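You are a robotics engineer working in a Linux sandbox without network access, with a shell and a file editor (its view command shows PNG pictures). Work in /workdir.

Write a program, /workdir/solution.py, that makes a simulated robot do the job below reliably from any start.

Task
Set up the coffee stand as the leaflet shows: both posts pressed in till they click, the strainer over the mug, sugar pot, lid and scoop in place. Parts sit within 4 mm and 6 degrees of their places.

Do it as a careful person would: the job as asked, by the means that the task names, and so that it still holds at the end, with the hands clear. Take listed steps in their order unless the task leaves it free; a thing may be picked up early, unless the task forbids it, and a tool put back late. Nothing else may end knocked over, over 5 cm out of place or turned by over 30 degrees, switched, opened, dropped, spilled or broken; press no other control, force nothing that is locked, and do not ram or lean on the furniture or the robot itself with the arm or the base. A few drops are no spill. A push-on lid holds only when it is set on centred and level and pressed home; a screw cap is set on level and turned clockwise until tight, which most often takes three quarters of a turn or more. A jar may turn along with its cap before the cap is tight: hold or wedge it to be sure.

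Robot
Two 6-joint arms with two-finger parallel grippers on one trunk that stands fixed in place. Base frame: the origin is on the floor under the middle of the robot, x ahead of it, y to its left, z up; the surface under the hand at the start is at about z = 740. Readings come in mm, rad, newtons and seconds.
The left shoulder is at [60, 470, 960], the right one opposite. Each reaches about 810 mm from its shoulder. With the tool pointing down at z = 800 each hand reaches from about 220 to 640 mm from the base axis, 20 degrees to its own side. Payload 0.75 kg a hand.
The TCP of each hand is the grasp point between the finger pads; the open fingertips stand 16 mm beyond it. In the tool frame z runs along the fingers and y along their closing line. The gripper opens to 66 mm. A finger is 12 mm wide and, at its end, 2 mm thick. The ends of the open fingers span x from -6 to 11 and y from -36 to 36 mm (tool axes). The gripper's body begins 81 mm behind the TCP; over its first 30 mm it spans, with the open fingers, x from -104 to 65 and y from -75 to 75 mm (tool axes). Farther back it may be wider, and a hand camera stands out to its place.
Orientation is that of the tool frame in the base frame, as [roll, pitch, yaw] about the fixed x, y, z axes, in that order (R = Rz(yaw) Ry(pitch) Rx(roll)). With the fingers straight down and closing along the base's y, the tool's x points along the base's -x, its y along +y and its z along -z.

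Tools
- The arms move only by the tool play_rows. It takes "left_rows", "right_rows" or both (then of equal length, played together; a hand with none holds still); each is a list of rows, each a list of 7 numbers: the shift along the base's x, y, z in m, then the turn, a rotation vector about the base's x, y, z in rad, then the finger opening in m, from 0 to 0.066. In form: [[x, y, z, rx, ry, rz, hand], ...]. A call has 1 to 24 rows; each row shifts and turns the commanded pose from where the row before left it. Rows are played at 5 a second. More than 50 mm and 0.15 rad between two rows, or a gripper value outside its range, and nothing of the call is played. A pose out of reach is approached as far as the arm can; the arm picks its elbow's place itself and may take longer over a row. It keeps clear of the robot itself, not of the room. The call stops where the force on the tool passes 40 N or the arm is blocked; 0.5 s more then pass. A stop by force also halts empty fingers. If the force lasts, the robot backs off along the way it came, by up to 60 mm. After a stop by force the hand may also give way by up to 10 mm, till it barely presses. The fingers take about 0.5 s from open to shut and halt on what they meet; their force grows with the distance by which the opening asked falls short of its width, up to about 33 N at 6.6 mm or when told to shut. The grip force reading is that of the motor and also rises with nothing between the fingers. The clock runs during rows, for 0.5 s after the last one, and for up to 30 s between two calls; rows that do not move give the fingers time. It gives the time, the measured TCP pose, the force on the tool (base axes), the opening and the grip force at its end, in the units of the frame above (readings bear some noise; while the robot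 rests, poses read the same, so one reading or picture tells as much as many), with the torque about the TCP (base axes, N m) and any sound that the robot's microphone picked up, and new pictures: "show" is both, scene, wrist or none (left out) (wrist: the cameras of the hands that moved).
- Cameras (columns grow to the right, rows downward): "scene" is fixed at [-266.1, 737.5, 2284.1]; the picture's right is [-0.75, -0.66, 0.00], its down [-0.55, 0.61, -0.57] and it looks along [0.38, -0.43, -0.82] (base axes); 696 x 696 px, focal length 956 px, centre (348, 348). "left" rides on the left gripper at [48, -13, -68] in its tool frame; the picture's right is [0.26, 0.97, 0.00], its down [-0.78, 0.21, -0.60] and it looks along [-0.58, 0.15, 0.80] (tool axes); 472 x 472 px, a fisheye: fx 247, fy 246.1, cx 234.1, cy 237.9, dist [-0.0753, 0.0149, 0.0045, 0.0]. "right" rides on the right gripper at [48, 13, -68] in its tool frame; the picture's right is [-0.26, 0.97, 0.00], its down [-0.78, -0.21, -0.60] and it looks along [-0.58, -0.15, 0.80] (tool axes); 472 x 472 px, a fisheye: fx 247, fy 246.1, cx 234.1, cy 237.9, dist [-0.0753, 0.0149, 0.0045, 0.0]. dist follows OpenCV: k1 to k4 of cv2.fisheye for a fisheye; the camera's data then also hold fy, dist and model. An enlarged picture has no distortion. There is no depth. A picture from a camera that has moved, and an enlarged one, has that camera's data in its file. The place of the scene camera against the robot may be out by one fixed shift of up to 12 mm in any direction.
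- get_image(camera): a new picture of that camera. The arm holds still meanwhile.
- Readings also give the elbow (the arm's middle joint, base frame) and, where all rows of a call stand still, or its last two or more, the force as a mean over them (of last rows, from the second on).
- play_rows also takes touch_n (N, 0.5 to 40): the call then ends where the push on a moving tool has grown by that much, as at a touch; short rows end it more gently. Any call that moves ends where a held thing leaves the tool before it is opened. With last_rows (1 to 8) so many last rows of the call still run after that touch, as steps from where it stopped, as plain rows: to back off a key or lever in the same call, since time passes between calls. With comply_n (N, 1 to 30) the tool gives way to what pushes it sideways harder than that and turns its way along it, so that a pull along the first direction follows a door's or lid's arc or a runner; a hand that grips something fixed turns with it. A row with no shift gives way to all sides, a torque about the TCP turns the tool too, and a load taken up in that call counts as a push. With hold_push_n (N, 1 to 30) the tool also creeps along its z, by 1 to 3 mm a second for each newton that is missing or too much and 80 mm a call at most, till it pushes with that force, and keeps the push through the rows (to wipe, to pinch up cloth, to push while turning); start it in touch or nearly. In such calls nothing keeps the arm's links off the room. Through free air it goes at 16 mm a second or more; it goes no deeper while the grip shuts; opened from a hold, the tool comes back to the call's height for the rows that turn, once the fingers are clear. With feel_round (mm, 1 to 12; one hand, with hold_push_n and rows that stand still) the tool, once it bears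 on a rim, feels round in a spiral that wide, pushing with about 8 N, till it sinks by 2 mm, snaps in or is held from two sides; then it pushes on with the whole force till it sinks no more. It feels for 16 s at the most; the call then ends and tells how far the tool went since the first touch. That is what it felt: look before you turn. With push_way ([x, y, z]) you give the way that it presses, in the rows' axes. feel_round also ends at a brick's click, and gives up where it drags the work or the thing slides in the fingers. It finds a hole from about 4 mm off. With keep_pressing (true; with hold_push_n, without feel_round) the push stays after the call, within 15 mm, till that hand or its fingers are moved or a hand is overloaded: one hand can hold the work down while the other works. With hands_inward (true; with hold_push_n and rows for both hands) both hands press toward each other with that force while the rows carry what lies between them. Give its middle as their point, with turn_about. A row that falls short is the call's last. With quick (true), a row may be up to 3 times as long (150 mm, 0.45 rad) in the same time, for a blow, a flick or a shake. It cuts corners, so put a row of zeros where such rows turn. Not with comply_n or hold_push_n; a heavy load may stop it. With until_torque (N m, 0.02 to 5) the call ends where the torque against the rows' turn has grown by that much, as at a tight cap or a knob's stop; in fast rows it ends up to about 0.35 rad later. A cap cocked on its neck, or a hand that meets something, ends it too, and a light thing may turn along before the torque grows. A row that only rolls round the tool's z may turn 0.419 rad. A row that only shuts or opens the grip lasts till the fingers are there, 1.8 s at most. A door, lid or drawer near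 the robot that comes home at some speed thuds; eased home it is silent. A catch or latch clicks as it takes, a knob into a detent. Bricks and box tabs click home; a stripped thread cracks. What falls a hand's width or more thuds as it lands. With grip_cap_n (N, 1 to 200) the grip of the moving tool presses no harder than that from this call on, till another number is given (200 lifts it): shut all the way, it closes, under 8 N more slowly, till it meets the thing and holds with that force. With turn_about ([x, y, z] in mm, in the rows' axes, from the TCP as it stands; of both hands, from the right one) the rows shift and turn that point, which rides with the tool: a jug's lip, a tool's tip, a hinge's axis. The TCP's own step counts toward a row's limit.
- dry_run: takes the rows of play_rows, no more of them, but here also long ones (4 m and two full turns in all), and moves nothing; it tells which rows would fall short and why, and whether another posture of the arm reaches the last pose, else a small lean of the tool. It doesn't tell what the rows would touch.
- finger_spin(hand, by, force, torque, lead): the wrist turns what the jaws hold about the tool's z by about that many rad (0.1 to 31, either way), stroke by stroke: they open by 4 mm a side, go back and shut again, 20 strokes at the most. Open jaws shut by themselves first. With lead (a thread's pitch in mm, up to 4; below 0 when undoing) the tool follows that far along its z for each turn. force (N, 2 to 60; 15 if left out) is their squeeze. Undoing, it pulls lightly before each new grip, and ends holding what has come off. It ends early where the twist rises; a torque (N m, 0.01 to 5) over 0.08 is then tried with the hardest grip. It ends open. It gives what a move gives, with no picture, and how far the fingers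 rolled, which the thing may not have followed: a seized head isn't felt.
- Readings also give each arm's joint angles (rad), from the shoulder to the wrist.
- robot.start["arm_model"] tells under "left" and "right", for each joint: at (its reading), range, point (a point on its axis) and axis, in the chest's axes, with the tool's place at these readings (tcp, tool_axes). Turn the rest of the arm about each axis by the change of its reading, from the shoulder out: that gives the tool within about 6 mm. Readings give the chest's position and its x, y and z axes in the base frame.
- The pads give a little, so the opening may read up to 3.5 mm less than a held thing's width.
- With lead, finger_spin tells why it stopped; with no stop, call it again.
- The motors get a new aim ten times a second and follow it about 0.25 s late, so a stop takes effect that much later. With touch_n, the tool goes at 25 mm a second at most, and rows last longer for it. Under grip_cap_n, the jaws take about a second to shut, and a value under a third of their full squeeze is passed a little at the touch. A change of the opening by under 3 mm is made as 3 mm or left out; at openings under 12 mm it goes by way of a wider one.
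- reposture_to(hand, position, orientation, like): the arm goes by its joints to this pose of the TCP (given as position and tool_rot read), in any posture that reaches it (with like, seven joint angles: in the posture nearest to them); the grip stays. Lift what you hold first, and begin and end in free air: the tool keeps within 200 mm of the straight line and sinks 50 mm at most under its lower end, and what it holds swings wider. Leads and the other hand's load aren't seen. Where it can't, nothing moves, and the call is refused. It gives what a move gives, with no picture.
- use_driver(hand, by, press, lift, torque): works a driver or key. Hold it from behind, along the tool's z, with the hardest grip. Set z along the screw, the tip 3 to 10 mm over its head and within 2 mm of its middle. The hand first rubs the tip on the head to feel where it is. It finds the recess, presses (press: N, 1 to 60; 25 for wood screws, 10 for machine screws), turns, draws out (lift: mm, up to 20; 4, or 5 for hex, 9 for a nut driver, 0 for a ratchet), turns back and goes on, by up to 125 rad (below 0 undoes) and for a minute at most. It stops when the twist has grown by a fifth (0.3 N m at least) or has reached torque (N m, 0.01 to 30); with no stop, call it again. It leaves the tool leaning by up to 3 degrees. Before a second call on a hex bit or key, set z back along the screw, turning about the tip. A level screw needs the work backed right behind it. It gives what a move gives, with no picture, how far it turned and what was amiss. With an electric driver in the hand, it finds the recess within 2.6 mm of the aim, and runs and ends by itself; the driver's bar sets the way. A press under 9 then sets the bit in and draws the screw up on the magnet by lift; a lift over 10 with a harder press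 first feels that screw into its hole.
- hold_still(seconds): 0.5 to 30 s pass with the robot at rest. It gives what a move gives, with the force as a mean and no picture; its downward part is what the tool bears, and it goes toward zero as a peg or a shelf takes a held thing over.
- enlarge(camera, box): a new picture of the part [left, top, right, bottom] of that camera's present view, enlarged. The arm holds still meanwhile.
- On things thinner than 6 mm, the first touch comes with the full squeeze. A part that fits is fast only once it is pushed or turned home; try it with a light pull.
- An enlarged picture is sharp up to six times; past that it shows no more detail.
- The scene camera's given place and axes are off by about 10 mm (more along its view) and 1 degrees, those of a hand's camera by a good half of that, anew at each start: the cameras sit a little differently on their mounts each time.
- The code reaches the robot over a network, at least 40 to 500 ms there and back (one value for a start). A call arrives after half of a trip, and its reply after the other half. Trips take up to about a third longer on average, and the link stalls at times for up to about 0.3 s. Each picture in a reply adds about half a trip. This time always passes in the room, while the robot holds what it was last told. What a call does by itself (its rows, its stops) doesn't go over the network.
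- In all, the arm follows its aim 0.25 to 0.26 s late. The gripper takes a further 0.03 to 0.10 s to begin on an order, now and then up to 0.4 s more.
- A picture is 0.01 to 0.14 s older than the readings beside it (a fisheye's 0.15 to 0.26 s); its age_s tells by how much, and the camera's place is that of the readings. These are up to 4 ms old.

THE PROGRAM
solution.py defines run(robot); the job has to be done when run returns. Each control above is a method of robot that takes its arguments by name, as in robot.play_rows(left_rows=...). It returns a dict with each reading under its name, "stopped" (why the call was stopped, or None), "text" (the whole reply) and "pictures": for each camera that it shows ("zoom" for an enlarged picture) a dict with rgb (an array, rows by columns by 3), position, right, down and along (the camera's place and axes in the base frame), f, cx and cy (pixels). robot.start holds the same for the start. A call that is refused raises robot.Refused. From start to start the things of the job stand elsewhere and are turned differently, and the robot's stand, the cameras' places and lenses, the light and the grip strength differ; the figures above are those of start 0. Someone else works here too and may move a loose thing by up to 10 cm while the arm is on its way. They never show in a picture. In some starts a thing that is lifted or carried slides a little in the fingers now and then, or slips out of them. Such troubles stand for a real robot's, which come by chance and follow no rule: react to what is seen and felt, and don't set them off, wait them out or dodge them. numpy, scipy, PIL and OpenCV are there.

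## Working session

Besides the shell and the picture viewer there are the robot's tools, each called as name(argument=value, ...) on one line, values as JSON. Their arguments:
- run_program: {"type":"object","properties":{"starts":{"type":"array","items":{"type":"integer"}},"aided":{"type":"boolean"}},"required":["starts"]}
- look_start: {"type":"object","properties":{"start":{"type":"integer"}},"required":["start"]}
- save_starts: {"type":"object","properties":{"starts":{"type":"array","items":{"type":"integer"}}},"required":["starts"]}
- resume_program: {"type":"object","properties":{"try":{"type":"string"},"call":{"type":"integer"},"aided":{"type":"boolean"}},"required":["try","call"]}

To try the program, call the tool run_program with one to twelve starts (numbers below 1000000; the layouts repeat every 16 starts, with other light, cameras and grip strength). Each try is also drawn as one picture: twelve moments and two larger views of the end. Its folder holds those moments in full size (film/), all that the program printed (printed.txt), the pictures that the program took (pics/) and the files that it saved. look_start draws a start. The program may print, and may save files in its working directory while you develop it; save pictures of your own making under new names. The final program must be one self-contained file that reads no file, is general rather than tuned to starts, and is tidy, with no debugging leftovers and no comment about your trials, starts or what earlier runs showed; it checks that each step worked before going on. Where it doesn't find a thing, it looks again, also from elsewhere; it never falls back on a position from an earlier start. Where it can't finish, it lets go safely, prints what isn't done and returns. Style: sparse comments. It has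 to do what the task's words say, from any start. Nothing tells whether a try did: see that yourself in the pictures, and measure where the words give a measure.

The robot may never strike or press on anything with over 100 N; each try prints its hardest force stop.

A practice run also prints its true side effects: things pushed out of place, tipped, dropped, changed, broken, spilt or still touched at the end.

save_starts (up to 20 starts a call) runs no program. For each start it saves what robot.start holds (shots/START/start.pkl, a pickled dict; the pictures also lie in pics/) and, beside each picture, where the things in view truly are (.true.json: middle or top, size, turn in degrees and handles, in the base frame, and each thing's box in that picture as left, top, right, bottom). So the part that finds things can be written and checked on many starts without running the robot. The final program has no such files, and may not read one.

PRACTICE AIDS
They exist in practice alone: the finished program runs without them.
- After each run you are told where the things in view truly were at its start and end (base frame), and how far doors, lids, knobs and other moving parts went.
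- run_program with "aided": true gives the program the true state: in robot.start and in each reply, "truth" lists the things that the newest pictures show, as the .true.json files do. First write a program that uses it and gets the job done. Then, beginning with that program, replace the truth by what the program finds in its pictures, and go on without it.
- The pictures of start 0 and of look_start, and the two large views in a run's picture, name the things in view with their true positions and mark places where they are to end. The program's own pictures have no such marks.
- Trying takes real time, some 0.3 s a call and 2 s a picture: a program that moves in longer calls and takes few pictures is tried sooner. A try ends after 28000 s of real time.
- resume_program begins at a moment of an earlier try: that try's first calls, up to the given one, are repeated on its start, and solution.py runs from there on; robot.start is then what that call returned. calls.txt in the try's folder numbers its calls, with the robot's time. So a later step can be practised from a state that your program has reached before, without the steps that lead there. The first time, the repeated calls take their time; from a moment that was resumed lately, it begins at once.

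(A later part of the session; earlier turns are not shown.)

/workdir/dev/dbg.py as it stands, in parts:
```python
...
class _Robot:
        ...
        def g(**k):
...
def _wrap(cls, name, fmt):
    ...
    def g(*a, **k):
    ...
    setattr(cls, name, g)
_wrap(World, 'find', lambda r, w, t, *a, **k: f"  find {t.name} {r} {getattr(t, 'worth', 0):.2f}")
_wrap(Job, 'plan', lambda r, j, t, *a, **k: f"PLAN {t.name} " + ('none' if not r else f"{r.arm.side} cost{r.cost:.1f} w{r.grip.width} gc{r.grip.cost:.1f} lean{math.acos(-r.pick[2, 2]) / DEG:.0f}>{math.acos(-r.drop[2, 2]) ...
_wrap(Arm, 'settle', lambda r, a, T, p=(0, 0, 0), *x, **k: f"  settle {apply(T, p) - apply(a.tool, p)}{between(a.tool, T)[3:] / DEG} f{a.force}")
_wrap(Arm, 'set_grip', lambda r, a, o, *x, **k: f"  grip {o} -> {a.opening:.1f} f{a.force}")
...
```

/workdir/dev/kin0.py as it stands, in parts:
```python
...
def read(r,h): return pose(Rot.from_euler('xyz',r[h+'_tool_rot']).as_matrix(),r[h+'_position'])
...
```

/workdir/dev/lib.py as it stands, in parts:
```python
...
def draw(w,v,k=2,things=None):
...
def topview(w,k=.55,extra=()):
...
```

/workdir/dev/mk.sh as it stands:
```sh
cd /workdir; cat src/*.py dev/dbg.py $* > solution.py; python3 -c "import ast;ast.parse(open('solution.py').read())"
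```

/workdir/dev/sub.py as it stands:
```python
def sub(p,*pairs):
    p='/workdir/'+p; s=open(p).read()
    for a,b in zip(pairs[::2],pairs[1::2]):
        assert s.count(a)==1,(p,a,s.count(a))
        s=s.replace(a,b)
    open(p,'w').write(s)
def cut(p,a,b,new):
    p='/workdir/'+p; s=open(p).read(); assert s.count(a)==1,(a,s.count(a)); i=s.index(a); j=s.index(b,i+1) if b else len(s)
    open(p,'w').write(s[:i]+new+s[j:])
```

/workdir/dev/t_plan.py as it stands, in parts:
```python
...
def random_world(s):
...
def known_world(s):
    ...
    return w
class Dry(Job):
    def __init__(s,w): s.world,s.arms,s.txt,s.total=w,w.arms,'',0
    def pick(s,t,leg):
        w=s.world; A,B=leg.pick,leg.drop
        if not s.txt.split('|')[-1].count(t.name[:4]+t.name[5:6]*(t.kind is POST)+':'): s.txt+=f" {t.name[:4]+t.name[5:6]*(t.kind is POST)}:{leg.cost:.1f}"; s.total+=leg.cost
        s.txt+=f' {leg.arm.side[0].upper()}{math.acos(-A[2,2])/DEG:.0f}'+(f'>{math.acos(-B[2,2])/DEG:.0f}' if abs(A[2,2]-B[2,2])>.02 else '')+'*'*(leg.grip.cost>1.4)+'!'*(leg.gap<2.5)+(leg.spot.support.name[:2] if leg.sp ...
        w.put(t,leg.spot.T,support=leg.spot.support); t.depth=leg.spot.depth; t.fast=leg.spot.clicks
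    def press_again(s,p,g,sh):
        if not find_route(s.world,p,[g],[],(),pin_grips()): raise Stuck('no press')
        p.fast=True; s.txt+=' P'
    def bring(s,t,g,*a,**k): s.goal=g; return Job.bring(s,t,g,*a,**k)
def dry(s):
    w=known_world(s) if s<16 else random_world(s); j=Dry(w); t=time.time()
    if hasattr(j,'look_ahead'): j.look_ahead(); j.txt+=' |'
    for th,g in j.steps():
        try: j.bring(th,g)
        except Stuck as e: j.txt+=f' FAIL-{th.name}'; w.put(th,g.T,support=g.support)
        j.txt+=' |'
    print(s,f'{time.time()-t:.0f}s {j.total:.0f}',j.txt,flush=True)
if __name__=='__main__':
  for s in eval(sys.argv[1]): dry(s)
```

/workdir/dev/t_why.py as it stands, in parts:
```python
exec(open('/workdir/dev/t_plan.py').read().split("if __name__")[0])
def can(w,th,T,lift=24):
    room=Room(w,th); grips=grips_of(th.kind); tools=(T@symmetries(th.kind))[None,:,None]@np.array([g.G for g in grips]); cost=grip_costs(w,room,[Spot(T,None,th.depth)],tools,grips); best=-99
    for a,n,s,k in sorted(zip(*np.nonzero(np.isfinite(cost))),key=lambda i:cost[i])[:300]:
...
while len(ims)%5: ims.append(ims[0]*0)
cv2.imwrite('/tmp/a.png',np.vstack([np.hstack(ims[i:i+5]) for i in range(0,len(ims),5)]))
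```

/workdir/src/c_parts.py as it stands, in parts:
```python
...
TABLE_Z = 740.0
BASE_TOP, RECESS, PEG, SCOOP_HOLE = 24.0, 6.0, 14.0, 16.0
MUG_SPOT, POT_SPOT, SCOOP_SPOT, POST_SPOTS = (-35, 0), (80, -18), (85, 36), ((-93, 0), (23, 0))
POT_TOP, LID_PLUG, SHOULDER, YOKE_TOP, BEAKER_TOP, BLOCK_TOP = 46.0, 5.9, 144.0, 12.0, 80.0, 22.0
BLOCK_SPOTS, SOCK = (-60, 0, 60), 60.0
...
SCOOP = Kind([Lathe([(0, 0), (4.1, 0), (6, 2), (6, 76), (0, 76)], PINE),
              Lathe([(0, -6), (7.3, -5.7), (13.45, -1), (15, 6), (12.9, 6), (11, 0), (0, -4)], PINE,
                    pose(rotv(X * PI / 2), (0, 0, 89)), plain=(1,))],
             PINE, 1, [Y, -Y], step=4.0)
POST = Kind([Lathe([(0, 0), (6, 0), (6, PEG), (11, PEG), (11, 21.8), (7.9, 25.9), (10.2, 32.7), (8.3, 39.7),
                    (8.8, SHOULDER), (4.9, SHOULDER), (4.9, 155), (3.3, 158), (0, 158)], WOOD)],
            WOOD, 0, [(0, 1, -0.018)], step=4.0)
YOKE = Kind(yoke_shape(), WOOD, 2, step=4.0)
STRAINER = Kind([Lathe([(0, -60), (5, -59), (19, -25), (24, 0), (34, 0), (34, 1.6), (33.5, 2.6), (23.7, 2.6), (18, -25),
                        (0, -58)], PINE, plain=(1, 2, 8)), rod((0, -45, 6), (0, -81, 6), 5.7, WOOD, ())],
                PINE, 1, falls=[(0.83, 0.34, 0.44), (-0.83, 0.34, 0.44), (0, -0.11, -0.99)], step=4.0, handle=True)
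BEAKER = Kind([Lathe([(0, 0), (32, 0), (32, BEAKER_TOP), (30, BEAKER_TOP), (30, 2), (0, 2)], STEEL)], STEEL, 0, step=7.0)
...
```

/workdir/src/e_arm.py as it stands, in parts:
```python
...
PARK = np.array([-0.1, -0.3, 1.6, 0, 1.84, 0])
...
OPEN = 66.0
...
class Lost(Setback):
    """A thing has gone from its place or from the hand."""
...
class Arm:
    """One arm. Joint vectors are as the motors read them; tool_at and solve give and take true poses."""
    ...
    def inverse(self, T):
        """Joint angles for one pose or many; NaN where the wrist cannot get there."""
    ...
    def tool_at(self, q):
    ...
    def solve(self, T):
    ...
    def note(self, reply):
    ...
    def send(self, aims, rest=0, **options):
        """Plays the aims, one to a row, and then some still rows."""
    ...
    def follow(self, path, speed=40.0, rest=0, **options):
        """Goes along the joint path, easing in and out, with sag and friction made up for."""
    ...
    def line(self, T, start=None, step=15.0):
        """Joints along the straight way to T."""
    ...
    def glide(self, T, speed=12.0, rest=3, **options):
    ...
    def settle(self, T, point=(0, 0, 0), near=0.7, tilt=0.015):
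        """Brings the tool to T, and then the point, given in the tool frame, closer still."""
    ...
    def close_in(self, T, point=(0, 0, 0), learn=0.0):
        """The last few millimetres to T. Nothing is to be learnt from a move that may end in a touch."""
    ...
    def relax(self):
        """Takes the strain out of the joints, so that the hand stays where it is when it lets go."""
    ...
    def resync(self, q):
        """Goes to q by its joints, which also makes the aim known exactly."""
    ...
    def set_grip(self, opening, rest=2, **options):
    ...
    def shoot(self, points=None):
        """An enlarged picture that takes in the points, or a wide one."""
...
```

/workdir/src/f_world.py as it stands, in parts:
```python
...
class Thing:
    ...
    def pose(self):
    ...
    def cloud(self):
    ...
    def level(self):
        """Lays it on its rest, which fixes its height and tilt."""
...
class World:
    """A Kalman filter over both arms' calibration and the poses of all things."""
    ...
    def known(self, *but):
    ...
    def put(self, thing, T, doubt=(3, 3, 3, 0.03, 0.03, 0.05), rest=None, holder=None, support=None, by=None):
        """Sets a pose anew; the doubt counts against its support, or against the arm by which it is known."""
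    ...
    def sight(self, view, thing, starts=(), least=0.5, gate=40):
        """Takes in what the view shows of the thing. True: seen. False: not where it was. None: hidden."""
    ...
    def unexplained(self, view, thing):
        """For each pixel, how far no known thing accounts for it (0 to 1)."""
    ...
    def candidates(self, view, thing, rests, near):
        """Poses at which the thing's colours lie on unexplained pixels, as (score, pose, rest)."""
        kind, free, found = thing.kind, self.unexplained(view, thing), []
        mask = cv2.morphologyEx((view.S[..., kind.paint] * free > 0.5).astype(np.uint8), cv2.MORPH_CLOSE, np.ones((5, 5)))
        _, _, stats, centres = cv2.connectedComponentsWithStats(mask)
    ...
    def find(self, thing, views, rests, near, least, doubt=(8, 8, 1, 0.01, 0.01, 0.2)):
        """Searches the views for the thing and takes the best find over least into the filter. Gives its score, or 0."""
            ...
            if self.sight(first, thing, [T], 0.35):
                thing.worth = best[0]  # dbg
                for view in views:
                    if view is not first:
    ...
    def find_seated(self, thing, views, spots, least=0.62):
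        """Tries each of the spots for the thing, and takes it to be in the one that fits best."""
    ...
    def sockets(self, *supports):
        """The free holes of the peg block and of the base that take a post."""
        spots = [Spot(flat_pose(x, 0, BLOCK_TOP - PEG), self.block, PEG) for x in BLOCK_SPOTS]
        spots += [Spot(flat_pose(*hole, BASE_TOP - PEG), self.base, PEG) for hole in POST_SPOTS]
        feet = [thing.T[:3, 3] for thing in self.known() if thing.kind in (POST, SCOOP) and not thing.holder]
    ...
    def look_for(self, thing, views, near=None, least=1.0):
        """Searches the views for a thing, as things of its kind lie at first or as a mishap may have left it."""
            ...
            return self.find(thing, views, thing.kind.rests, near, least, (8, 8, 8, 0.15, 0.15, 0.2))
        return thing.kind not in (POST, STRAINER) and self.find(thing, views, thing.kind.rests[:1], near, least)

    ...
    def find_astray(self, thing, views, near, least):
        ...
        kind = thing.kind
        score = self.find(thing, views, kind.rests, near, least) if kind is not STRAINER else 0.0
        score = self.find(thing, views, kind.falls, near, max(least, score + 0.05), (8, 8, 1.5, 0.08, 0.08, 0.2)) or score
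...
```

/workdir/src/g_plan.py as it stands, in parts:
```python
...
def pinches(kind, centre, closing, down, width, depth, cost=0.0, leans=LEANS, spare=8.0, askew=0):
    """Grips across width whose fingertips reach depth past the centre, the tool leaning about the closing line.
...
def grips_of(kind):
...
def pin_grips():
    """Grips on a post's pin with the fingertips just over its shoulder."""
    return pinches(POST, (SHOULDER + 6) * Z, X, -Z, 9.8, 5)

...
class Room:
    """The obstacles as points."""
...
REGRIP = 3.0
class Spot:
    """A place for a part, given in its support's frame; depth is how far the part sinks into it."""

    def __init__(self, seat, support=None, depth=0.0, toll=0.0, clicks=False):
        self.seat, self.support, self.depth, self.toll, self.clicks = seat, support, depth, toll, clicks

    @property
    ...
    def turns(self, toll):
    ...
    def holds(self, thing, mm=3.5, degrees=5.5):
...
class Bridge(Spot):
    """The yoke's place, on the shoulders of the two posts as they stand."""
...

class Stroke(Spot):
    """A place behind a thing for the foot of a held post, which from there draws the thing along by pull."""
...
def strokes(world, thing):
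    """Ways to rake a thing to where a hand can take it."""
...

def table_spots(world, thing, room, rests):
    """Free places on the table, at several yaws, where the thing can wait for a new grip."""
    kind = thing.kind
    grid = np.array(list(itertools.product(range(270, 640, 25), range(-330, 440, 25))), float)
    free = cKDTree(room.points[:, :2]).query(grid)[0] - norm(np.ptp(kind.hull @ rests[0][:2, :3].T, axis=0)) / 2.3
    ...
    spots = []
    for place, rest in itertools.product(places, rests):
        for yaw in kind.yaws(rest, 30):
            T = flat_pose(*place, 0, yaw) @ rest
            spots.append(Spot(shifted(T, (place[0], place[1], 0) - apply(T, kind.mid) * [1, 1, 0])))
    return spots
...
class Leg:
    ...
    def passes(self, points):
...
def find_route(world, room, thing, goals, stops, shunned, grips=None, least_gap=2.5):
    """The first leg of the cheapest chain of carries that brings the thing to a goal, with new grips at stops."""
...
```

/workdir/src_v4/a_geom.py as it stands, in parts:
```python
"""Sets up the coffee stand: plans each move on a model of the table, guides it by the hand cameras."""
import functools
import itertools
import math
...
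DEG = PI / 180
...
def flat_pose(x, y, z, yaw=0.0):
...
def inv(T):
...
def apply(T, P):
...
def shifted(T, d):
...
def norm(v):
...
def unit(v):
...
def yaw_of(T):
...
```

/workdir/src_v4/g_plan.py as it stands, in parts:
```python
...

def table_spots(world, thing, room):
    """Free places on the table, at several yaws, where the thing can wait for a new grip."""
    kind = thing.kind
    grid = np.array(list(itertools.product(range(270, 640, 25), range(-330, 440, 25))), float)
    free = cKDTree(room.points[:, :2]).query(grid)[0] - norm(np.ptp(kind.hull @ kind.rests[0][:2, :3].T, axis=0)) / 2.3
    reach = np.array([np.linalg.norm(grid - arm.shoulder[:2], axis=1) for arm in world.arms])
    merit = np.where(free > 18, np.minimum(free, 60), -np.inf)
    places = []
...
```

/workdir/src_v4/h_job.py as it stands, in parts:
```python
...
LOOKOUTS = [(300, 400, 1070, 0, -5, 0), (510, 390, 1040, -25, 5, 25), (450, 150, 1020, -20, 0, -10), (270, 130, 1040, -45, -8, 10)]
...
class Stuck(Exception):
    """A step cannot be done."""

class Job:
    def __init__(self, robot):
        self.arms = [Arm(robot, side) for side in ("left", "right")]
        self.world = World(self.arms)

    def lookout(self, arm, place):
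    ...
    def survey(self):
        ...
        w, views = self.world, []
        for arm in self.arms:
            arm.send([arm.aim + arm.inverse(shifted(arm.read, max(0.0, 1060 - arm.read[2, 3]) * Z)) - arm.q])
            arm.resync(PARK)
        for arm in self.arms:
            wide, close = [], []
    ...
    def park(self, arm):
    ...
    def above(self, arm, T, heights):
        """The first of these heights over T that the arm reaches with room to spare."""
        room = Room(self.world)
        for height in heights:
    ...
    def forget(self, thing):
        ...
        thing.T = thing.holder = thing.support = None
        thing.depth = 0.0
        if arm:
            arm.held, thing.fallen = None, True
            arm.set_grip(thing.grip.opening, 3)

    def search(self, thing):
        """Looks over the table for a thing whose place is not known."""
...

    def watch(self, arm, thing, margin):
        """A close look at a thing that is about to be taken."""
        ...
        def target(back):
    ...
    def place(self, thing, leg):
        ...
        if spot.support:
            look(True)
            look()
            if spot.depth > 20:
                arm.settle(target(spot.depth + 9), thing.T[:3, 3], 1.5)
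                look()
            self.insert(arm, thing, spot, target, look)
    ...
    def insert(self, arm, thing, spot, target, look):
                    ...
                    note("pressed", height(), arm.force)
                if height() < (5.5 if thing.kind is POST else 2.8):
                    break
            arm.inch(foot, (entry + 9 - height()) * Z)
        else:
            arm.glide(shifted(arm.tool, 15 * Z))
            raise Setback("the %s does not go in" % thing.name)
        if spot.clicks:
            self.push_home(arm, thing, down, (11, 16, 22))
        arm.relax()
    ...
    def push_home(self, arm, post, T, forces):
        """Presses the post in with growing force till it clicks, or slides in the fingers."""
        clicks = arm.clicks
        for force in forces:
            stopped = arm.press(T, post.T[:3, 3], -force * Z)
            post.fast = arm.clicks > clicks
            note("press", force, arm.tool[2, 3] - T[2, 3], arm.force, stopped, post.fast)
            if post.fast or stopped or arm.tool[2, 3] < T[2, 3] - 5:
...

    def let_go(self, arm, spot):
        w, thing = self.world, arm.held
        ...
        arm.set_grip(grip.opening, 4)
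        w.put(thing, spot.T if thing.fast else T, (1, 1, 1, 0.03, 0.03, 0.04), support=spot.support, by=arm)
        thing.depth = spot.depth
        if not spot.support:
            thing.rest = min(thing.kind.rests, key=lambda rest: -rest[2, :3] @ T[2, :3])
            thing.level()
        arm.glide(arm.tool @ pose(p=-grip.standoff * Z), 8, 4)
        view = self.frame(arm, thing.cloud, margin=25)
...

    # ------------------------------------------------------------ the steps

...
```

```bash
cd /workdir && cat > /tmp/e.py <<'E'
exec(open('/workdir/dev/sub.py').read())
sub('src/c_parts.py','WOOD, 0, [(0, 1, -0.018)], step=4.0)','WOOD, 0, [], [(0, 1, -0.018)], step=4.0)',
'PINE, 1, falls=[(0.83','PINE, 1, [], [(0.83')
sub('src/f_world.py',
'return thing.kind not in (POST, STRAINER) and self.find(thing, views, thing.kind.rests[:1], near, least)','return self.find(thing, views, thing.kind.rests[:1], near, least)',
'score = self.find(thing, views, kind.rests, near, least) if kind is not STRAINER else 0.0','score = self.find(thing, views, kind.rests, near, least)',
'''        kind, free, found = thing.kind, self.unexplained(view, thing), []
''','''        if not rests:
            return []
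        kind, free, found = thing.kind, self.unexplained(view, thing), []
''',
'spots += [Spot(flat_pose(*hole, BASE_TOP - PEG), self.base, PEG) for hole in POST_SPOTS]','spots += [Spot(flat_pose(*hole, BASE_TOP - PEG), self.base, PEG, 0.5) for hole in POST_SPOTS]')
sub('src/g_plan.py',
'''    def __init__(self, seat, support=None, depth=0.0, toll=0.0, clicks=False):
        self.seat, self.support, self.depth, self.toll, self.clicks = seat, support, depth, toll, clicks
''','''    def __init__(self, seat, support=None, depth=0.0, toll=0.0, clicks=False, rest=None):
        self.seat, self.support, self.depth, self.toll, self.clicks, self.rest = seat, support, depth, toll, clicks, rest
''',
'''class Stroke(Spot):''','''class Cradle(Spot):
    """The strainer's place: in the yoke's ring, facing the same way as the base."""

    def __init__(self, base, yoke):
        super().__init__(pose(p=YOKE_TOP * Z), yoke, SOCK)
        self.base = base

    @property
    def T(self):
        return flat_pose(*super().T[:3, 3], yaw_of(self.base.T))

    @property
    def guides(self):
        return [self.base, self.support]


class Stroke(Spot):''',
'''def table_spots(world, thing, room, rests):
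    """Free places on the table, at several yaws, where the thing can wait for a new grip."""
    kind = thing.kind
''','''def table_spots(world, thing, room):
    """Free places on the table, at several yaws, where the thing can wait for a new grip."""
    kind = thing.kind
    rests = kind.rests + kind.falls * (thing.astray and thing.rest is None)
    if not rests:
        return []
''',
'''    for place, rest in itertools.product(places, rests):
''','''    for place, (k, rest) in itertools.product(places, enumerate(rests)):
        upset = k >= len(kind.rests)
''',
'''            spots.append(Spot(shifted(T, (place[0], place[1], 0) - apply(T, kind.mid) * [1, 1, 0])))''',
'''            T = shifted(T, np.r_[place - apply(T, kind.mid)[:2], 0])
            spots.append(Spot(T, toll=2.0 * upset, rest=None if upset else rest))''')

sub('src/h_job.py',
'''class Job:
    def __init__(self, robot):
        self.arms = [Arm(robot, side) for side in ("left", "right")]
        self.world = World(self.arms)
''','''class NoRoute(Stuck):
    """No chain of carries leads there, as things stand."""


class Job:
    def __init__(self, robot):
        self.arms = [Arm(robot, side) for side in ("left", "right")]
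        self.world = World(self.arms)
        self.shunned, self.troubles = [], {}

    @contextlib.contextmanager
    def attempt(self):
        """Ends at a setback, which the next attempt is to make good."""
        try:
            yield
        except Setback as setback:
            note("SETBACK", setback)
            if isinstance(setback, Lost):
                self.forget(setback.thing)
''',
'''        for arm in self.arms:
            arm.send([arm.aim + arm.inverse(shifted(arm.read, max(0.0, 1060 - arm.read[2, 3]) * Z)) - arm.q])
            arm.resync(PARK)
''','''        for arm in self.arms * 2:
            if np.abs(arm.q - PARK).max() > 0.1:
                with self.attempt():
                    arm.send([arm.aim + arm.inverse(shifted(arm.read, max(0.0, 1060 - arm.read[2, 3]) * Z)) - arm.q])
                with self.attempt():
                    arm.resync(PARK)
''',
'room = Room(self.world)','room = self.world.room()',
'''        thing.depth = 0.0
        if arm:
            arm.held, thing.fallen = None, True
            arm.set_grip(thing.grip.opening, 3)
''','''        thing.depth, thing.astray = 0.0, thing in self.world.parts
        if arm:
            arm.held = None
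            arm.set_grip(thing.grip.opening, 3)
''')
cut('src/h_job.py','    def search(self, thing):','    def watch(self','''    def stands(self, point):
        """The free hands' lookouts, those first that see the point best."""
        stands = [(arm, arm.tool_at(self.lookout(arm, place))) for arm in self.arms for place in LOOKOUTS + FURTHER_LOOKOUTS
                  if not arm.held]
        return sorted(stands, key=lambda stand: norm((apply(stand[1], (-80, 0, 280)) - point)[:2]))

    def search(self, thing):
        """Looks over the table for a thing whose place is not known."""
        w, last = self.world, thing.last
        spots = [spot for spot in (last, thing.goal) if spot and spot.support and all(g.T is not None for g in spot.guides)]
        point = last.T[:3, 3] if last in spots or (last and not last.support) else np.array([500, 0, TABLE_Z])
        spots = [spot for spot in spots if norm((spot.T[:3, 3] - point)[:2]) < 30]
        for arm, T in self.stands(point):
            with self.attempt():
                arm.grip = OPEN
                self.travel(arm, T)
                view = arm.shoot()
                self.check_scene(view)
                if w.find_seated(thing, [view], spots, 0.6) or w.look_for(thing, [view], least=1.2):
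                    return
        thing.last = None

    def locate(self, *needed):
        """Searches for these things, where they are not known, and for whatever has gone missing."""
        for thing in self.world.things:
            if thing.T is None and (thing.last or thing in needed):
                self.search(thing)
            if thing.T is None and thing in needed:
                thing.astray = thing in self.world.parts
                raise Stuck("the %s is nowhere to be seen" % thing.name)

''')
sub('src/h_job.py',
'''            look(True)
            look()
''','''            look(True)
            look()
            if isinstance(spot, Stroke):
                return self.draw(arm, thing, spot, target, look)
''',
'''                if height() < (5.5 if thing.kind is POST else 2.8):
                    break
''','''                if height() < (5.5 if thing.kind is POST else 2.8):
                    break
            if thing.fast:
                break
''',
'''        if spot.clicks:
            self.push_home''','''        if spot.clicks and not thing.fast:
            self.push_home''',
'''        clicks = arm.clicks
''','',
'''            post.fast = arm.clicks > clicks
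''','',
'''    def let_go(self, arm, spot):''','''    def draw(self, arm, post, stroke, target, look):
        """Lowers the post's foot behind a thing and pulls that along."""
        w, thing, foot, way = self.world, stroke.support, post.T[:3, 3], unit(stroke.pull)
        arm.settle(target(10), foot, 2.0, 0.025)
        look()
        for up in (4, 0):
            arm.close_in(target(up), foot, 0.7)
        start = post.pose[:3, 3]
        arm.follow(arm.line(shifted(target(0), stroke.pull)), 5, 3, touch_n=20)
        note("drawn", post.pose[:3, 3] - start, post.pose[2, 3] - TABLE_Z, arm.force)
        drawn = max(0.0, (post.pose[:3, 3] - start) @ way - 10)
        w.put(thing, shifted(thing.T, way * drawn), (8, 8, 1, 0.01, 0.01, 0.3), thing.rest, by=arm)
        arm.glide(shifted(arm.tool, 30 * Z - 10 * way), 8)
        w.look_for(thing, [self.frame(arm, thing.cloud, margin=35)], thing.middle, 1.25)

    def let_go(self, arm, spot):''',
'''        w.put(thing, spot.T if thing.fast else T, (1, 1, 1, 0.03, 0.03, 0.04), support=spot.support, by=arm)
        thing.depth = spot.depth
        if not spot.support:
            thing.rest = min(thing.kind.rests, key=lambda rest: -rest[2, :3] @ T[2, :3])
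            thing.level()
''','''        thing.depth, thing.astray = spot.depth, not spot.support and spot.rest is None
        doubt = np.array([1, 1, 1, 0.03, 0.03, 0.04]) * (1 + 2 * thing.astray)
        w.put(thing, spot.T if thing.fast else T, doubt, spot.rest, support=spot.support, by=arm)
        thing.level()
''')
cut('src/h_job.py','    # ------------------------------------------------------------ the steps',None,'''    def press_again(self, post):
        """Presses on the shoulder of a post that stands in its hole but has not clicked."""
        w = self.world
        leg = find_route(w, w.room(post), post, [post.goal], [], self.shunned, pin_grips() + grips_of(POST))
        if not leg:
            raise NoRoute("no hand gets at the post to press it")
        self.shunned.append((leg.arm, leg.pick))
        self.take(post, leg)
        self.push_home(leg.arm, post, shifted(leg.arm.tool, -3 * Z), (13, 19, 25, 31))
        leg.arm.relax()
        self.watch_held(leg.arm, self.frame(leg.arm, post.cloud))
        self.let_go(leg.arm, post.goal)

    # ------------------------------------------------------------ routes

    def stops(self, thing, room):
        """Where the thing may wait between two grips."""
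        w, stops = self.world, table_spots(self.world, thing, room)
        if thing.kind is STRAINER and w.beaker.T is not None:
            stops += Spot(pose(p=BEAKER_TOP * Z), w.beaker, SOCK).turns(0)
        if thing.kind is POST:
            stops += w.sockets(w.base, w.block)
        if thing.kind is SCOOP:
            stops += [turn for spot in w.sockets(w.base, w.block) for turn in spot.turns(0.5)[::2]]
        return stops

    def plan(self, thing, goals, without=()):
        """The first leg of a route to one of the goals, or None."""
        room = self.world.room(thing, *without)
        route = functools.partial(find_route, self.world, room, thing, goals, shunned=self.shunned)
        leg = route([])
        if not goals or (leg and leg.cost < REGRIP + 0.3 + min(goal.toll for goal in goals)):
            return leg
        stops = self.stops(thing, room)
        if thing.kind.fold == 1 and thing.goal in goals:
            stops += thing.goal.turns(0)
        return route(stops) or leg or (route(stops, least_gap=-3) if thing.tight or thing.holder else None)

    def carry(self, thing, goals):
        """Takes the thing to one of the goals, by as many legs and new tries as that needs."""
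        for tried in range(16):
            with self.attempt():
                self.locate(thing, *(guide for goal in goals for guide in goal.guides))
                if thing.fast or (tried and any(goal.holds(thing) for goal in goals)):
                    return
                leg, held = self.plan(thing, goals), bool(thing.holder)
                if not leg:
                    raise NoRoute("no hand can bring the %s there" % thing.name)
                try:
                    (self.place if held else self.pick)(thing, leg)
                except Setback as setback:
                    if not isinstance(setback, (Replan, Lost)):
                        self.shunned.append((leg.arm, leg.drop if held else leg.pick))
                    raise
                if held and leg.spot in goals:
                    return
        raise Stuck("the %s did not get there" % thing.name)

    def places_aside(self, other, leg):
        """The stops at which the other thing leaves the leg's route free."""
        return [spot for spot in self.stops(other, self.world.room(other)) if leg.passes(apply(spot.T, other.kind.cloud))]

    def make_room(self, thing):
        """Moves one or two other loose parts aside, if that opens a route for the thing."""
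        ends = thing.middle, thing.goal.T[:3, 3]
        gaps = {part: min(norm((part.middle - end)[:2]) for end in ends) for part in self.world.parts
                if part is not thing and part.T is not None and not part.done and not part.fast}
        loose = sorted((part for part in gaps if gaps[part] < 320), key=gaps.get)[:4]
        if not loose or not self.plan(thing, [thing.goal], loose):
            return False
        for group in [*itertools.combinations(loose, 1), *itertools.combinations(loose, 2)]:
            leg = self.plan(thing, [thing.goal], group)
            for other in group if leg else ():
                places = self.places_aside(other, leg) if not leg.passes(other.cloud) else []
                if places and self.plan(other, places):
                    self.carry(other, places)
                    return True
        return False

    def rake(self, thing):
        """Draws a thing that no hand can take into reach, with a loose post for a rake."""
        w = self.world
        if thing.depth or self.plan(thing, self.stops(thing, w.room(thing))):
            return False
        goals = strokes(w, thing)
        legs = {post: self.plan(post, goals) for post in w.posts if post is not thing and post.T is not None and not post.fast}
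        post = min(filter(legs.get, legs), key=lambda post: legs[post].cost, default=None)
        if post:
            self.carry(post, goals)
            leg = self.plan(thing, [thing.goal])
            self.carry(post, (leg and self.places_aside(post, leg)) or w.sockets(w.block, w.base))
        return bool(post)

    def open_route(self, thing):
        """Moves other parts aside, failing that lets the hand pass closer, and failing that rakes."""
        if self.make_room(thing):
            return True
        tight, thing.tight = thing.tight, True
        return not tight or self.rake(thing)

    def set_down(self):
        """Frees the hands: to a proper stop if they can, else onto whatever lies below."""
        for arm in self.arms:
            if arm.held:
                with contextlib.suppress(Stuck):
                    self.carry(arm.held, self.stops(arm.held, self.world.room()))
            if arm.held:
                with self.attempt():
                    arm.follow(arm.line(shifted(arm.tool, (TABLE_Z - arm.held.cloud[:, 2].min()) * Z)), 5, 2, touch_n=8)
                    raise Lost(arm.held)
            if arm.held:
                self.forget(arm.held)

    # ------------------------------------------------------------ the steps

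    def steps(self):
        """The leaflet's steps, as a part and its goal."""
        w, floor, left = self.world, BASE_TOP - RECESS, self.arms[0].shoulder
        yield w.mug, Spot(flat_pose(*MUG_SPOT, floor), w.base, RECESS)
        yield w.pot, Spot(flat_pose(*POT_SPOT, floor), w.base, RECESS)
        yield w.lid, Spot(flat_pose(0, 0, POT_TOP - LID_PLUG), w.pot, LID_PLUG)
        yield w.scoop, Spot(flat_pose(*SCOOP_SPOT, BASE_TOP - SCOOP_HOLE), w.base, SCOOP_HOLE)
        self.locate(w.base)
        holes, posts = [Spot(flat_pose(*hole, BASE_TOP - PEG), w.base, PEG, clicks=True) for hole in POST_SPOTS], list(w.posts)
        for hole in sorted(holes, key=lambda hole: -norm(hole.T[:3, 3] - left)):
            posts.sort(key=lambda post: (not hole.holds(post, 8), any(other.holds(post, 8) for other in holes),
                                         np.inf if post.T is None else norm(post.middle - left)))
            yield posts.pop(0), hole
        yield w.yoke, Bridge(w.base, w.posts)
        yield w.strainer, Cradle(w.base, w.yoke)

    def finish(self, thing):
        """Works at one step till the part is seen in its place."""
        for tried in range(8):
            with self.attempt():
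                self.locate(thing, *thing.goal.guides)
                if thing.done and (tried > 2 or thing.goal.holds(thing, 6, 3.5)):
                    return
                try:
                    if thing.goal.clicks and not thing.fast and thing.goal.holds(thing, 6):
                        self.press_again(thing)
                    else:
                        self.carry(thing, [thing.goal])
                except NoRoute:
                    self.set_down()
                    self.locate(thing, *thing.goal.guides)
                    if not self.open_route(thing):
                        raise
        if not thing.done:
            raise Stuck("it would not stay in its place")

    def inspect(self):
        """Looks at the stand with each hand, and gives up the place of a part that neither sees there."""
        w = self.world
        misses = {part: 0 for part in w.parts if part.done}
        for arm in self.arms if misses else ():
            with self.attempt():
                arm.grip = OPEN
                self.travel(arm, next(T for other, T in self.stands(w.base.middle) if other is arm))
                view = self.frame(arm, w.base.cloud, *(part.cloud for part in misses), margin=15)
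                w.sight(view, w.base)
                for part in misses:
                    seen = w.sight(view, part)
                    misses[part] += -1 if seen else seen is False and part.quality < 0.3
        for part in misses:
            if misses[part] > 0:
                self.forget(part)

    def work(self):
        self.survey()
        for _ in range(3):
            for thing, goal in self.steps():
                thing.goal = goal
                if not thing.done and all(guide.goal.holds(guide, 6) for guide in goal.guides if guide.goal):
                    try:
                        self.finish(thing)
                        note("=====", thing.name)
                    except Stuck as stuck:
                        note("=====", thing.name, stuck)
                        self.troubles[thing] = stuck
                        self.set_down()
            self.inspect()
            if all(part.done for part in self.world.parts):
                return

    def withdraw(self):
        self.set_down()
        for arm in self.arms * 2:
            with self.attempt():
                self.park(arm)


def settled(seat, spot):
    """Where a part comes to rest in its spot when it is let go: level and at its height."""
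    T = inv(spot) @ seat
    return spot @ flat_pose(*np.clip(T[:2, 3], -1.5, 1.5), 0, yaw_of(T))


def run(robot):
    job = Job(robot)
    try:
        job.work()
    except (Setback, Stuck) as trouble:
        print("Stopped:", trouble)
    job.withdraw()
    for part in job.world.parts:
        if not part.done:
            print("Not done: the %s (%s)" % (part.name, job.troubles.get(part, "it was not seen in its place")))
''')
sub('src/a_geom.py','import functools\n','import contextlib\nimport functools\n')
sub('src/g_plan.py','return pinches(POST, (SHOULDER + 6) * Z, X, -Z, 9.8, 5)','return pinches(POST, (SHOULDER + 6) * Z, X, -Z, 9.8, 5, -1.5)')
sub('dev/t_why.py','Room(w,th)','w.room(th)')
cut('dev/t_plan.py','class Dry(Job):','if __name__','''class Dry(Job):
    def __init__(s,w): s.world,s.arms,s.txt,s.total,s.shunned,s.troubles,s.cur=w,w.arms,'',0,[],{},None
    def pick(s,t,leg):
        w=s.world; A,B=leg.pick,leg.drop; nm=t.name[:4]+t.name[5:6]*(t.kind is POST)
        if s.cur is not t: s.txt+=f" {nm}:{leg.cost:.1f}"; s.total+=leg.cost; s.cur=t
        s.txt+=f' {leg.arm.side[0].upper()}{math.acos(-A[2,2])/DEG:.0f}'+(f'>{math.acos(-B[2,2])/DEG:.0f}' if abs(A[2,2]-B[2,2])>.02 else '')+'*'*(leg.grip.cost>1.4)+'!'*(leg.gap<2.5)
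        s.hold(t,leg)
    def hold(s,t,leg):
        arm=leg.arm; arm.q=arm.solve(shifted(leg.pick,30*Z)); s.world.put(t,inv(leg.pick)@t.T,holder=arm); arm.held=t; t.grip=leg.grip; t.depth=0
    def place(s,t,leg):
        w=s.world; sp=leg.spot; arm=leg.arm
        if isinstance(sp,Stroke):
            s.txt+=f' RAKE{np.round(sp.pull[:2]).tolist()}'; arm.q=arm.solve(shifted(leg.drop,sp.pull+30*Z)); th=sp.support; w.put(th,shifted(th.T,sp.pull-10*unit(sp.pull)),rest=th.rest); return
        s.txt+=(sp.support.name[:2] if sp.support and sp is not t.goal else '' if sp.support else 't'+'f'*(sp.rest is None))
        arm.held=None; w.put(t,sp.T,rest=sp.rest,support=sp.support); t.depth=sp.depth; t.fast=sp.clicks; t.astray=not sp.support and sp.rest is None
    def press_again(s,p):
        if not find_route(s.world,s.world.room(p),p,[p.goal],[],(),pin_grips()+grips_of(POST)): raise NoRoute('no press')
        p.fast=True; s.txt+=' P'
    def survey(s): pass
    def inspect(s): raise StopIteration
    def finish(s,t):
        try: Job.finish(s,t)
        except Stuck: s.txt+=f' FAIL-{t.name}'; s.world.put(t,t.goal.T,support=t.goal.support); t.fast=t.goal.clicks
        s.txt+=' |'; s.cur=None
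def dry(s):
    w=known_world(s) if s<16 else random_world(s); j=Dry(w); t=time.time()
    try: j.work()
    except StopIteration: pass
    print(s,f'{time.time()-t:.0f}s {j.total:.0f}',j.txt,flush=True)
''')
E
python3 /tmp/e.py && sh dev/plans.sh "range(16)"; cat /tmp/plans
```

```text
0 9s 10  mug:1.5 L35 | pot:0.4 R28 | lid:0.1 R10 | scoo:7.3 L30t L35>62* | postb:0.0 L10 | posta:0.1 L10 | yoke:0.5 L26>20 | stra:0.3 R10 |
1 9s 7  mug:0.1 R10 | pot:0.3 R20 | lid:1.2 L35 | scoo:5.3 L12t L35>55 | postb:0.1 L10 | posta:0.0 L0 | yoke:0.1 L10 | stra:0.1 R10 |
2 10s 18  mug:0.9 L28 | pot:0.1 R10 | lid:0.1 R10 | scoo:13.7 L32*t R35>57* | posta:0.2 L20 | postb:0.2 L20 | yoke:0.2 L5 | stra:2.5 R45 |
3 8s 22  mug:1.0 R28 | pot:0.0 R0 | lid:5.9 R37*! | scoo:8.8 L22*t R20>70 | postb:0.2 L20 | posta:0.1 L10 | yoke:0.5 L19 | stra:5.6 R10be R46 |
4 5s 19  mug:6.6 R35*t L28 | pot:0.5 R28 | lid:0.5 R28 | scoo:4.2 R0t R41>49 | posta:0.7 L35 | postb:0.2 L20 | yoke:0.4 L20 | stra:5.4 R0be L46 |
5 34s 23  mug:1.2 L35 | pot:0.2 R20 | lid:0.2 R20 | scoo:15.7 L16!t L37>55ba R52* | postb:2.0 L46 | posta:0.4 L28 | yoke:1.3 L36 | stra:1.4 R43 |
6 7s 15  mug:1.5 R41 | pot:1.6 L41 | lid:1.4 L41 | scoo:6.6 L28>62bl L35 | posta:0.7 L35 | postb:0.4 L28 | yoke:1.2 L28>35 | stra:2.0 R31 |
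7 3s 17  mug:1.6 R41 | pot:0.3 L20 | lid:1.3 R35 | scoo:7.4 L22*t L37>55 | postb:0.4 L28 | posta:0.0 L10 | yoke:0.4 L5 | stra:6.0 R46yo L41 |
8 16s 26  mug:0.2 R20 | pot:2.2 R35 | lid:0.1 R10 | posta:7.5 L62 RAKE[-68.0, 68.0]bl scoo:8.4 L24*t R30>62 | postb:1.8 L46 | posta:0.4 L28 | yoke:0.9 L35>28 | stra:4.5 R0be R38 |
9 1s 10  mug:0.8 R28 | pot:0.6 R28 | lid:0.6 R35 | scoo:6.5 L41>68* | posta:0.8 L35 | postb:0.1 L10 | yoke:0.3 L20 | stra:0.5 R18 |
10 1s 10  mug:0.2 L10 | pot:0.4 L28 | lid:3.4 R0t L28 | scoo:2.6 L37>55 | posta:0.2 L20 | postb:0.0 L10 | yoke:0.4 L14>20 | stra:2.9 L40 |
11 2s 17  mug:0.0 L0 | pot:5.3 R20*t L0 | lid:3.2 R20t L0 | scoo:2.4 L37>55 | posta:0.1 L10 | postb:0.0 L10 | yoke:0.2 L10 | stra:5.8 R10be L48 |
12 8s 15  mug:0.2 R10 | pot:0.0 R10 | lid:0.1 R10 | posta:0.2 L20bl scoo:8.1 L35>55*ba R0 | postb:3.5 L62 | posta:0.5 L28 | yoke:1.1 L35 | stra:1.5 R38 |
13 11s 29  mug:1.1 L35 | pot:3.4 R10t L20 | lid:3.4 R0t L20 | scoo:15.6 L28>74*bl L0bl L41 | postb:0.3 L20 | posta:0.1 L10 | yoke:0.5 L19 | stra:4.6 R35be L35 |
14 3s 15  mug:2.3 L46 | pot:0.0 L10 | lid:3.1 R0t L10 | scoo:7.8 L41>60*ba L10 | postb:0.0 L10 | posta:0.1 L10 | yoke:0.3 L20 | stra:1.6 R38 |
15 7s 15  mug:1.3 R41 | pot:0.1 R10 | lid:0.1 R10 | scoo:6.7 L30t R20>70 | posta:0.2 L20 | postb:0.2 L20 | yoke:0.9 L35 | stra:5.9 R36yo L10 |
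```

```bash
cd /workdir && cat > /tmp/t.py <<'E'
exec(open('/workdir/dev/t_plan.py').read().split("if __name__")[0])
exec(open('/workdir/dev/t_why.py').read().split('\n',1)[1].split('ims=[]')[0])
for s,n in ((3,'lid'),(5,'scoop')):
    w=known_world(s); j=Dry(w); th=getattr(w,n)
    for t,g in j.steps():
        t.goal=g
        if t is th: break
        w.put(t,g.T,support=g.support)
    print(s,can(w,th,th.T))
    for grp in (['strainer'],['strainer','beaker'],['post_a'],['post_b'],['post_a','post_b'],['post_a','post_b','block'],['leaflet']):
        ts=[getattr(w,x) for x in grp]; keep=[t.T for t in ts]
        for t in ts: t.T=None
        print('  ',grp,can(w,th,th.T))
        for t,T in zip(ts,keep): t.T=T
    G=strokes(w,th); print(len(G),[(np.round(g.pull[:2]).tolist(),round(float(g.toll),1)) for g in sorted(G,key=lambda g:g.toll)[:8]])
    for p in w.posts:
        leg=j.plan(p,G); print(p.name,leg and (leg.cost,leg.arm.side,type(leg.spot).__name__))
    cv2.imwrite(f'/tmp/w{s}.png',topview(w,.55,[th.cloud]))
cv2.imwrite('/tmp/a.png',np.hstack([cv2.imread(f'/tmp/w{s}.png') for s in (3,5)]))
E
OMP_NUM_THREADS=1 python3 /tmp/t.py
```

```text
3 -2
   ['strainer'] 1
   ['strainer', 'beaker'] 40
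   ['post_a'] -2
   ['post_b'] -2
   ['post_a', 'post_b'] -2
   ['post_a', 'post_b', 'block'] -2
   ['leaflet'] -2
55 [([-0.0, -36.0], 1.4), ([9.0, -35.0], 1.5), ([18.0, -31.0], 1.6), ([-26.0, -44.0], 1.7), ([-13.0, -49.0], 1.7), ([-0.0, -51.0], 1.8), ([13.0, -49.0], 1.8), ([25.0, -25.0], 1.8)]
post_a (6.242918968200684, 'left', 'Spot')
post_b (6.242883682250977, 'left', 'Spot')
5 1
   ['strainer'] 1
   ['strainer', 'beaker'] 1
   ['post_a'] 9
   ['post_b'] 1
   ['post_a', 'post_b'] 22
   ['post_a', 'post_b', 'block'] 40
   ['leaflet'] 1
24 [([-18.0, 31.0], 1.1), ([-9.0, 35.0], 1.1), ([9.0, -35.0], 1.3), ([18.0, -31.0], 1.4), ([25.0, -25.0], 1.5), ([31.0, -18.0], 1.5), ([-13.0, 49.0], 1.6), ([13.0, -49.0], 1.8)]
post_a (1.6550650596618652, 'left', 'Stroke')
post_b (1.7875884771347046, 'left', 'Stroke')
```

View /tmp/a.png

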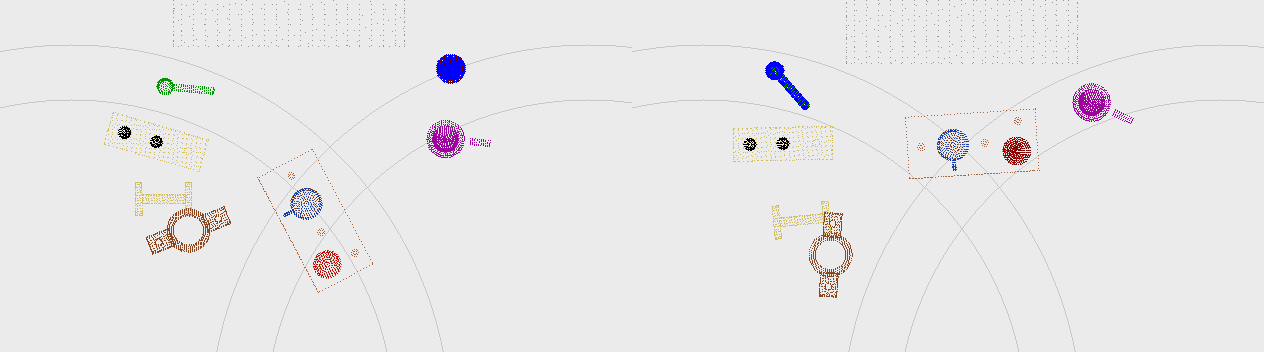

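```bash
cd /workdir && cat >> dev/dbg.py <<'E'
E
python3 - <<'E'
exec(open('/workdir/dev/sub.py').read())
sub('dev/dbg.py',"_wrap(Arm, 'settle'","for _n in ('make_room', 'rake', 'open_route'): _wrap(Job, _n, lambda r, j, t, _n=_n: f'REMEDY {_n} {t.name} {r}')\n_wrap(Arm, 'settle'",
'f"  find {t.name} {r} {getattr(t, \'worth\', 0):.2f}")','f"  find {t.name} {r:.2f} up{t.T[2, :3] if r else None} of {len(a[1])}")')
sub('src/f_world.py',"                thing.worth = best[0]  # dbg\n","")
E
sh dev/mk.sh
```

```text
(no output)
```

run_program(starts=[3,8,12,5], aided=true)

```text
start 3: the program ran to its end; ended at 802 s after 395 calls; force stops 0; side effects: none; picture: runs/014_start3/film.png
truly, at the start (base frame, mm): stand base middle [425.0, 26.0, 752.0], turned -152.0 degrees; coffee scoop middle [667.0, 259.0, 746.0], turned 172.0 degrees; enamel mug middle [383.0, -183.0, 768.0], turned -49.0 degrees; sugar pot middle [452.0, -297.0, 763.0], turned 39.0 degrees; sugar pot lid middle [701.0, -218.0, 753.0], turned -15.0 degrees; ring yoke middle [409.0, 256.0, 753.0], turned -69.0 degrees; flannel strainer middle [571.0, -234.0, 796.0], turned -5.0 degrees; turned post middle [586.0, 371.0, 827.0], turned -107.0 degrees; turned post middle [569.0, 314.0, 827.0], turned -107.0 degrees; strainer beaker middle [574.0, -210.0, 780.0], turned -75.0 degrees; letter a tile middle [450.0, 1140.0, 749.0], turned -74.0 degrees; letter d tile middle [535.0, 1140.0, 749.0], turned 164.0 degrees
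truly, at the end (base frame, mm): stand base middle [425.0, 26.0, 752.0], turned -152.0 degrees; coffee scoop middle [367.0, -45.0, 800.0], turned -152.0 degrees; enamel mug middle [450.0, 53.0, 786.0], turned -152.0 degrees; sugar pot middle [346.0, 4.0, 781.0], turned -88.0 degrees; sugar pot lid middle [347.0, 3.0, 811.0], turned 63.0 degrees; ring yoke middle [455.0, 43.0, 900.0], turned -152.0 degrees; flannel strainer middle [444.0, 63.0, 883.0], turned -153.0 degrees; turned post middle [404.0, 16.0, 829.0], turned -164.0 degrees; turned post middle [506.0, 70.0, 829.0], turned 149.0 degrees
117 mug; 171 pot; 380 lid; 510 scoop; 546 post_b; 605 post_a; 650 yoke; 772 strainer;

start 8: the program ran to its end; ended at 794 s after 386 calls; force stops 0; side effects: none; picture: runs/014_start8/film.png
truly, at the start (base frame, mm): stand base middle [438.0, -39.0, 752.0], turned 162.0 degrees; coffee scoop middle [635.0, 30.0, 746.0], turned 137.0 degrees; enamel mug middle [608.0, -384.0, 768.0], turned 22.0 degrees; sugar pot middle [633.0, -120.0, 763.0], turned -55.0 degrees; sugar pot lid middle [413.0, -353.0, 753.0], turned 107.0 degrees; ring yoke middle [437.0, 240.0, 757.0], turned -130.0 degrees; flannel strainer middle [540.0, -248.0, 796.0], turned -30.0 degrees; turned post middle [665.0, 338.0, 827.0], turned -107.0 degrees; turned post middle [648.0, 281.0, 827.0], turned -107.0 degrees; strainer beaker middle [552.0, -228.0, 780.0], turned -100.0 degrees
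truly, at the end (base frame, mm): stand base middle [437.0, -37.0, 752.0], turned 162.0 degrees; coffee scoop middle [345.0, -45.0, 800.0], turned 162.0 degrees; enamel mug middle [474.0, -38.0, 786.0], turned 162.0 degrees; sugar pot middle [366.0, 5.0, 781.0], turned -13.0 degrees; sugar pot lid middle [367.0, 5.0, 811.0], turned -76.0 degrees; ring yoke middle [470.0, -48.0, 900.0], turned 162.0 degrees; flannel strainer middle [479.0, -25.0, 883.0], turned 162.0 degrees; turned post middle [415.0, -30.0, 829.0], turned -41.0 degrees; turned post middle [526.0, -66.0, 829.0], turned -89.0 degrees
121 mug; 191 pot; 241 lid; 473 scoop; 535 post_b; 590 post_a; 643 yoke; 765 strainer;

start 12: the program ran to its end; ended at 951 s after 447 calls; force stops 0; side effects: none; picture: runs/014_start12/film.png
truly, at the start (base frame, mm): stand base middle [447.0, -73.0, 752.0], turned 151.0 degrees; coffee scoop middle [688.0, 222.0, 746.0], turned -146.0 degrees; enamel mug middle [467.0, -308.0, 768.0], turned 137.0 degrees; sugar pot middle [558.0, -481.0, 763.0], turned -17.0 degrees; sugar pot lid middle [351.0, -360.0, 753.0], turned -46.0 degrees; ring yoke middle [319.0, 152.0, 746.0], turned 11.0 degrees; flannel strainer middle [591.0, -279.0, 796.0], turned 5.0 degrees; turned post middle [583.0, 276.0, 827.0], turned -97.0 degrees; turned post middle [576.0, 217.0, 827.0], turned -97.0 degrees; yoke rest middle [465.0, 200.0, 746.0], turned -90.0 degrees; strainer beaker middle [589.0, -256.0, 780.0], turned -65.0 degrees; peg block middle [576.0, 217.0, 751.0], turned -97.0 degrees
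truly, at the end (base frame, mm): stand base middle [447.0, -73.0, 752.0], turned 151.0 degrees; coffee scoop middle [355.0, -65.0, 800.0], turned 149.0 degrees; enamel mug middle [483.0, -81.0, 786.0], turned 152.0 degrees; sugar pot middle [385.0, -20.0, 781.0], turned -118.0 degrees; sugar pot lid middle [385.0, -19.0, 811.0], turned -135.0 degrees; ring yoke middle [478.0, -89.0, 900.0], turned -29.0 degrees; flannel strainer middle [487.0, -68.0, 883.0], turned 153.0 degrees; turned post middle [427.0, -62.0, 829.0], turned -153.0 degrees; turned post middle [529.0, -118.0, 829.0], turned -69.0 degrees
108 mug; 160 pot; 204 lid; 666 scoop; 725 post_b; 781 post_a; 873 yoke; 926 strainer;

start 5: the program ran to its end; ended at 919 s after 493 calls; force stops 0; side effects: none; picture: runs/014_start5/film.png
truly, at the start (base frame, mm): stand base middle [558.0, -22.0, 752.0], turned -87.0 degrees; coffee scoop middle [665.0, 310.0, 746.0], turned 131.0 degrees; enamel mug middle [331.0, -80.0, 768.0], turned -55.0 degrees; sugar pot middle [496.0, -302.0, 763.0], turned -30.0 degrees; sugar pot lid middle [455.0, -488.0, 753.0], turned 58.0 degrees; ring yoke middle [360.0, 237.0, 754.0], turned 176.0 degrees; flannel strainer middle [622.0, -261.0, 796.0], turned -24.0 degrees; turned post middle [561.0, 381.0, 827.0], turned -89.0 degrees; turned post middle [562.0, 321.0, 827.0], turned -89.0 degrees; yoke rest middle [423.0, 289.0, 746.0], turned -85.0 degrees; peg block middle [562.0, 321.0, 751.0], turned -89.0 degrees
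truly, at the end (base frame, mm): stand base middle [559.0, -22.0, 752.0], turned -87.0 degrees; coffee scoop middle [600.0, -106.0, 800.0], turned -86.0 degrees; enamel mug middle [548.0, 12.0, 786.0], turned -87.0 degrees; sugar pot middle [545.0, -104.0, 781.0], turned 101.0 degrees; sugar pot lid middle [545.0, -105.0, 811.0], turned -167.0 degrees; ring yoke middle [557.0, 12.0, 900.0], turned 93.0 degrees; flannel strainer middle [622.0, -261.0, 796.0], turned -24.0 degrees; turned post middle [560.0, -45.0, 829.0], turned -37.0 degrees; turned post middle [554.0, 71.0, 829.0], turned -28.0 degrees
109 mug; 158 pot; 209 lid; 364 scoop; 435 post_b; 494 post_a; 541 yoke; 652 strainer the strainer did not get there; 776 strainer the strainer did not get there; 894 strainer the strainer did not get there; Not done: the strainer (the strainer did not get there)
```

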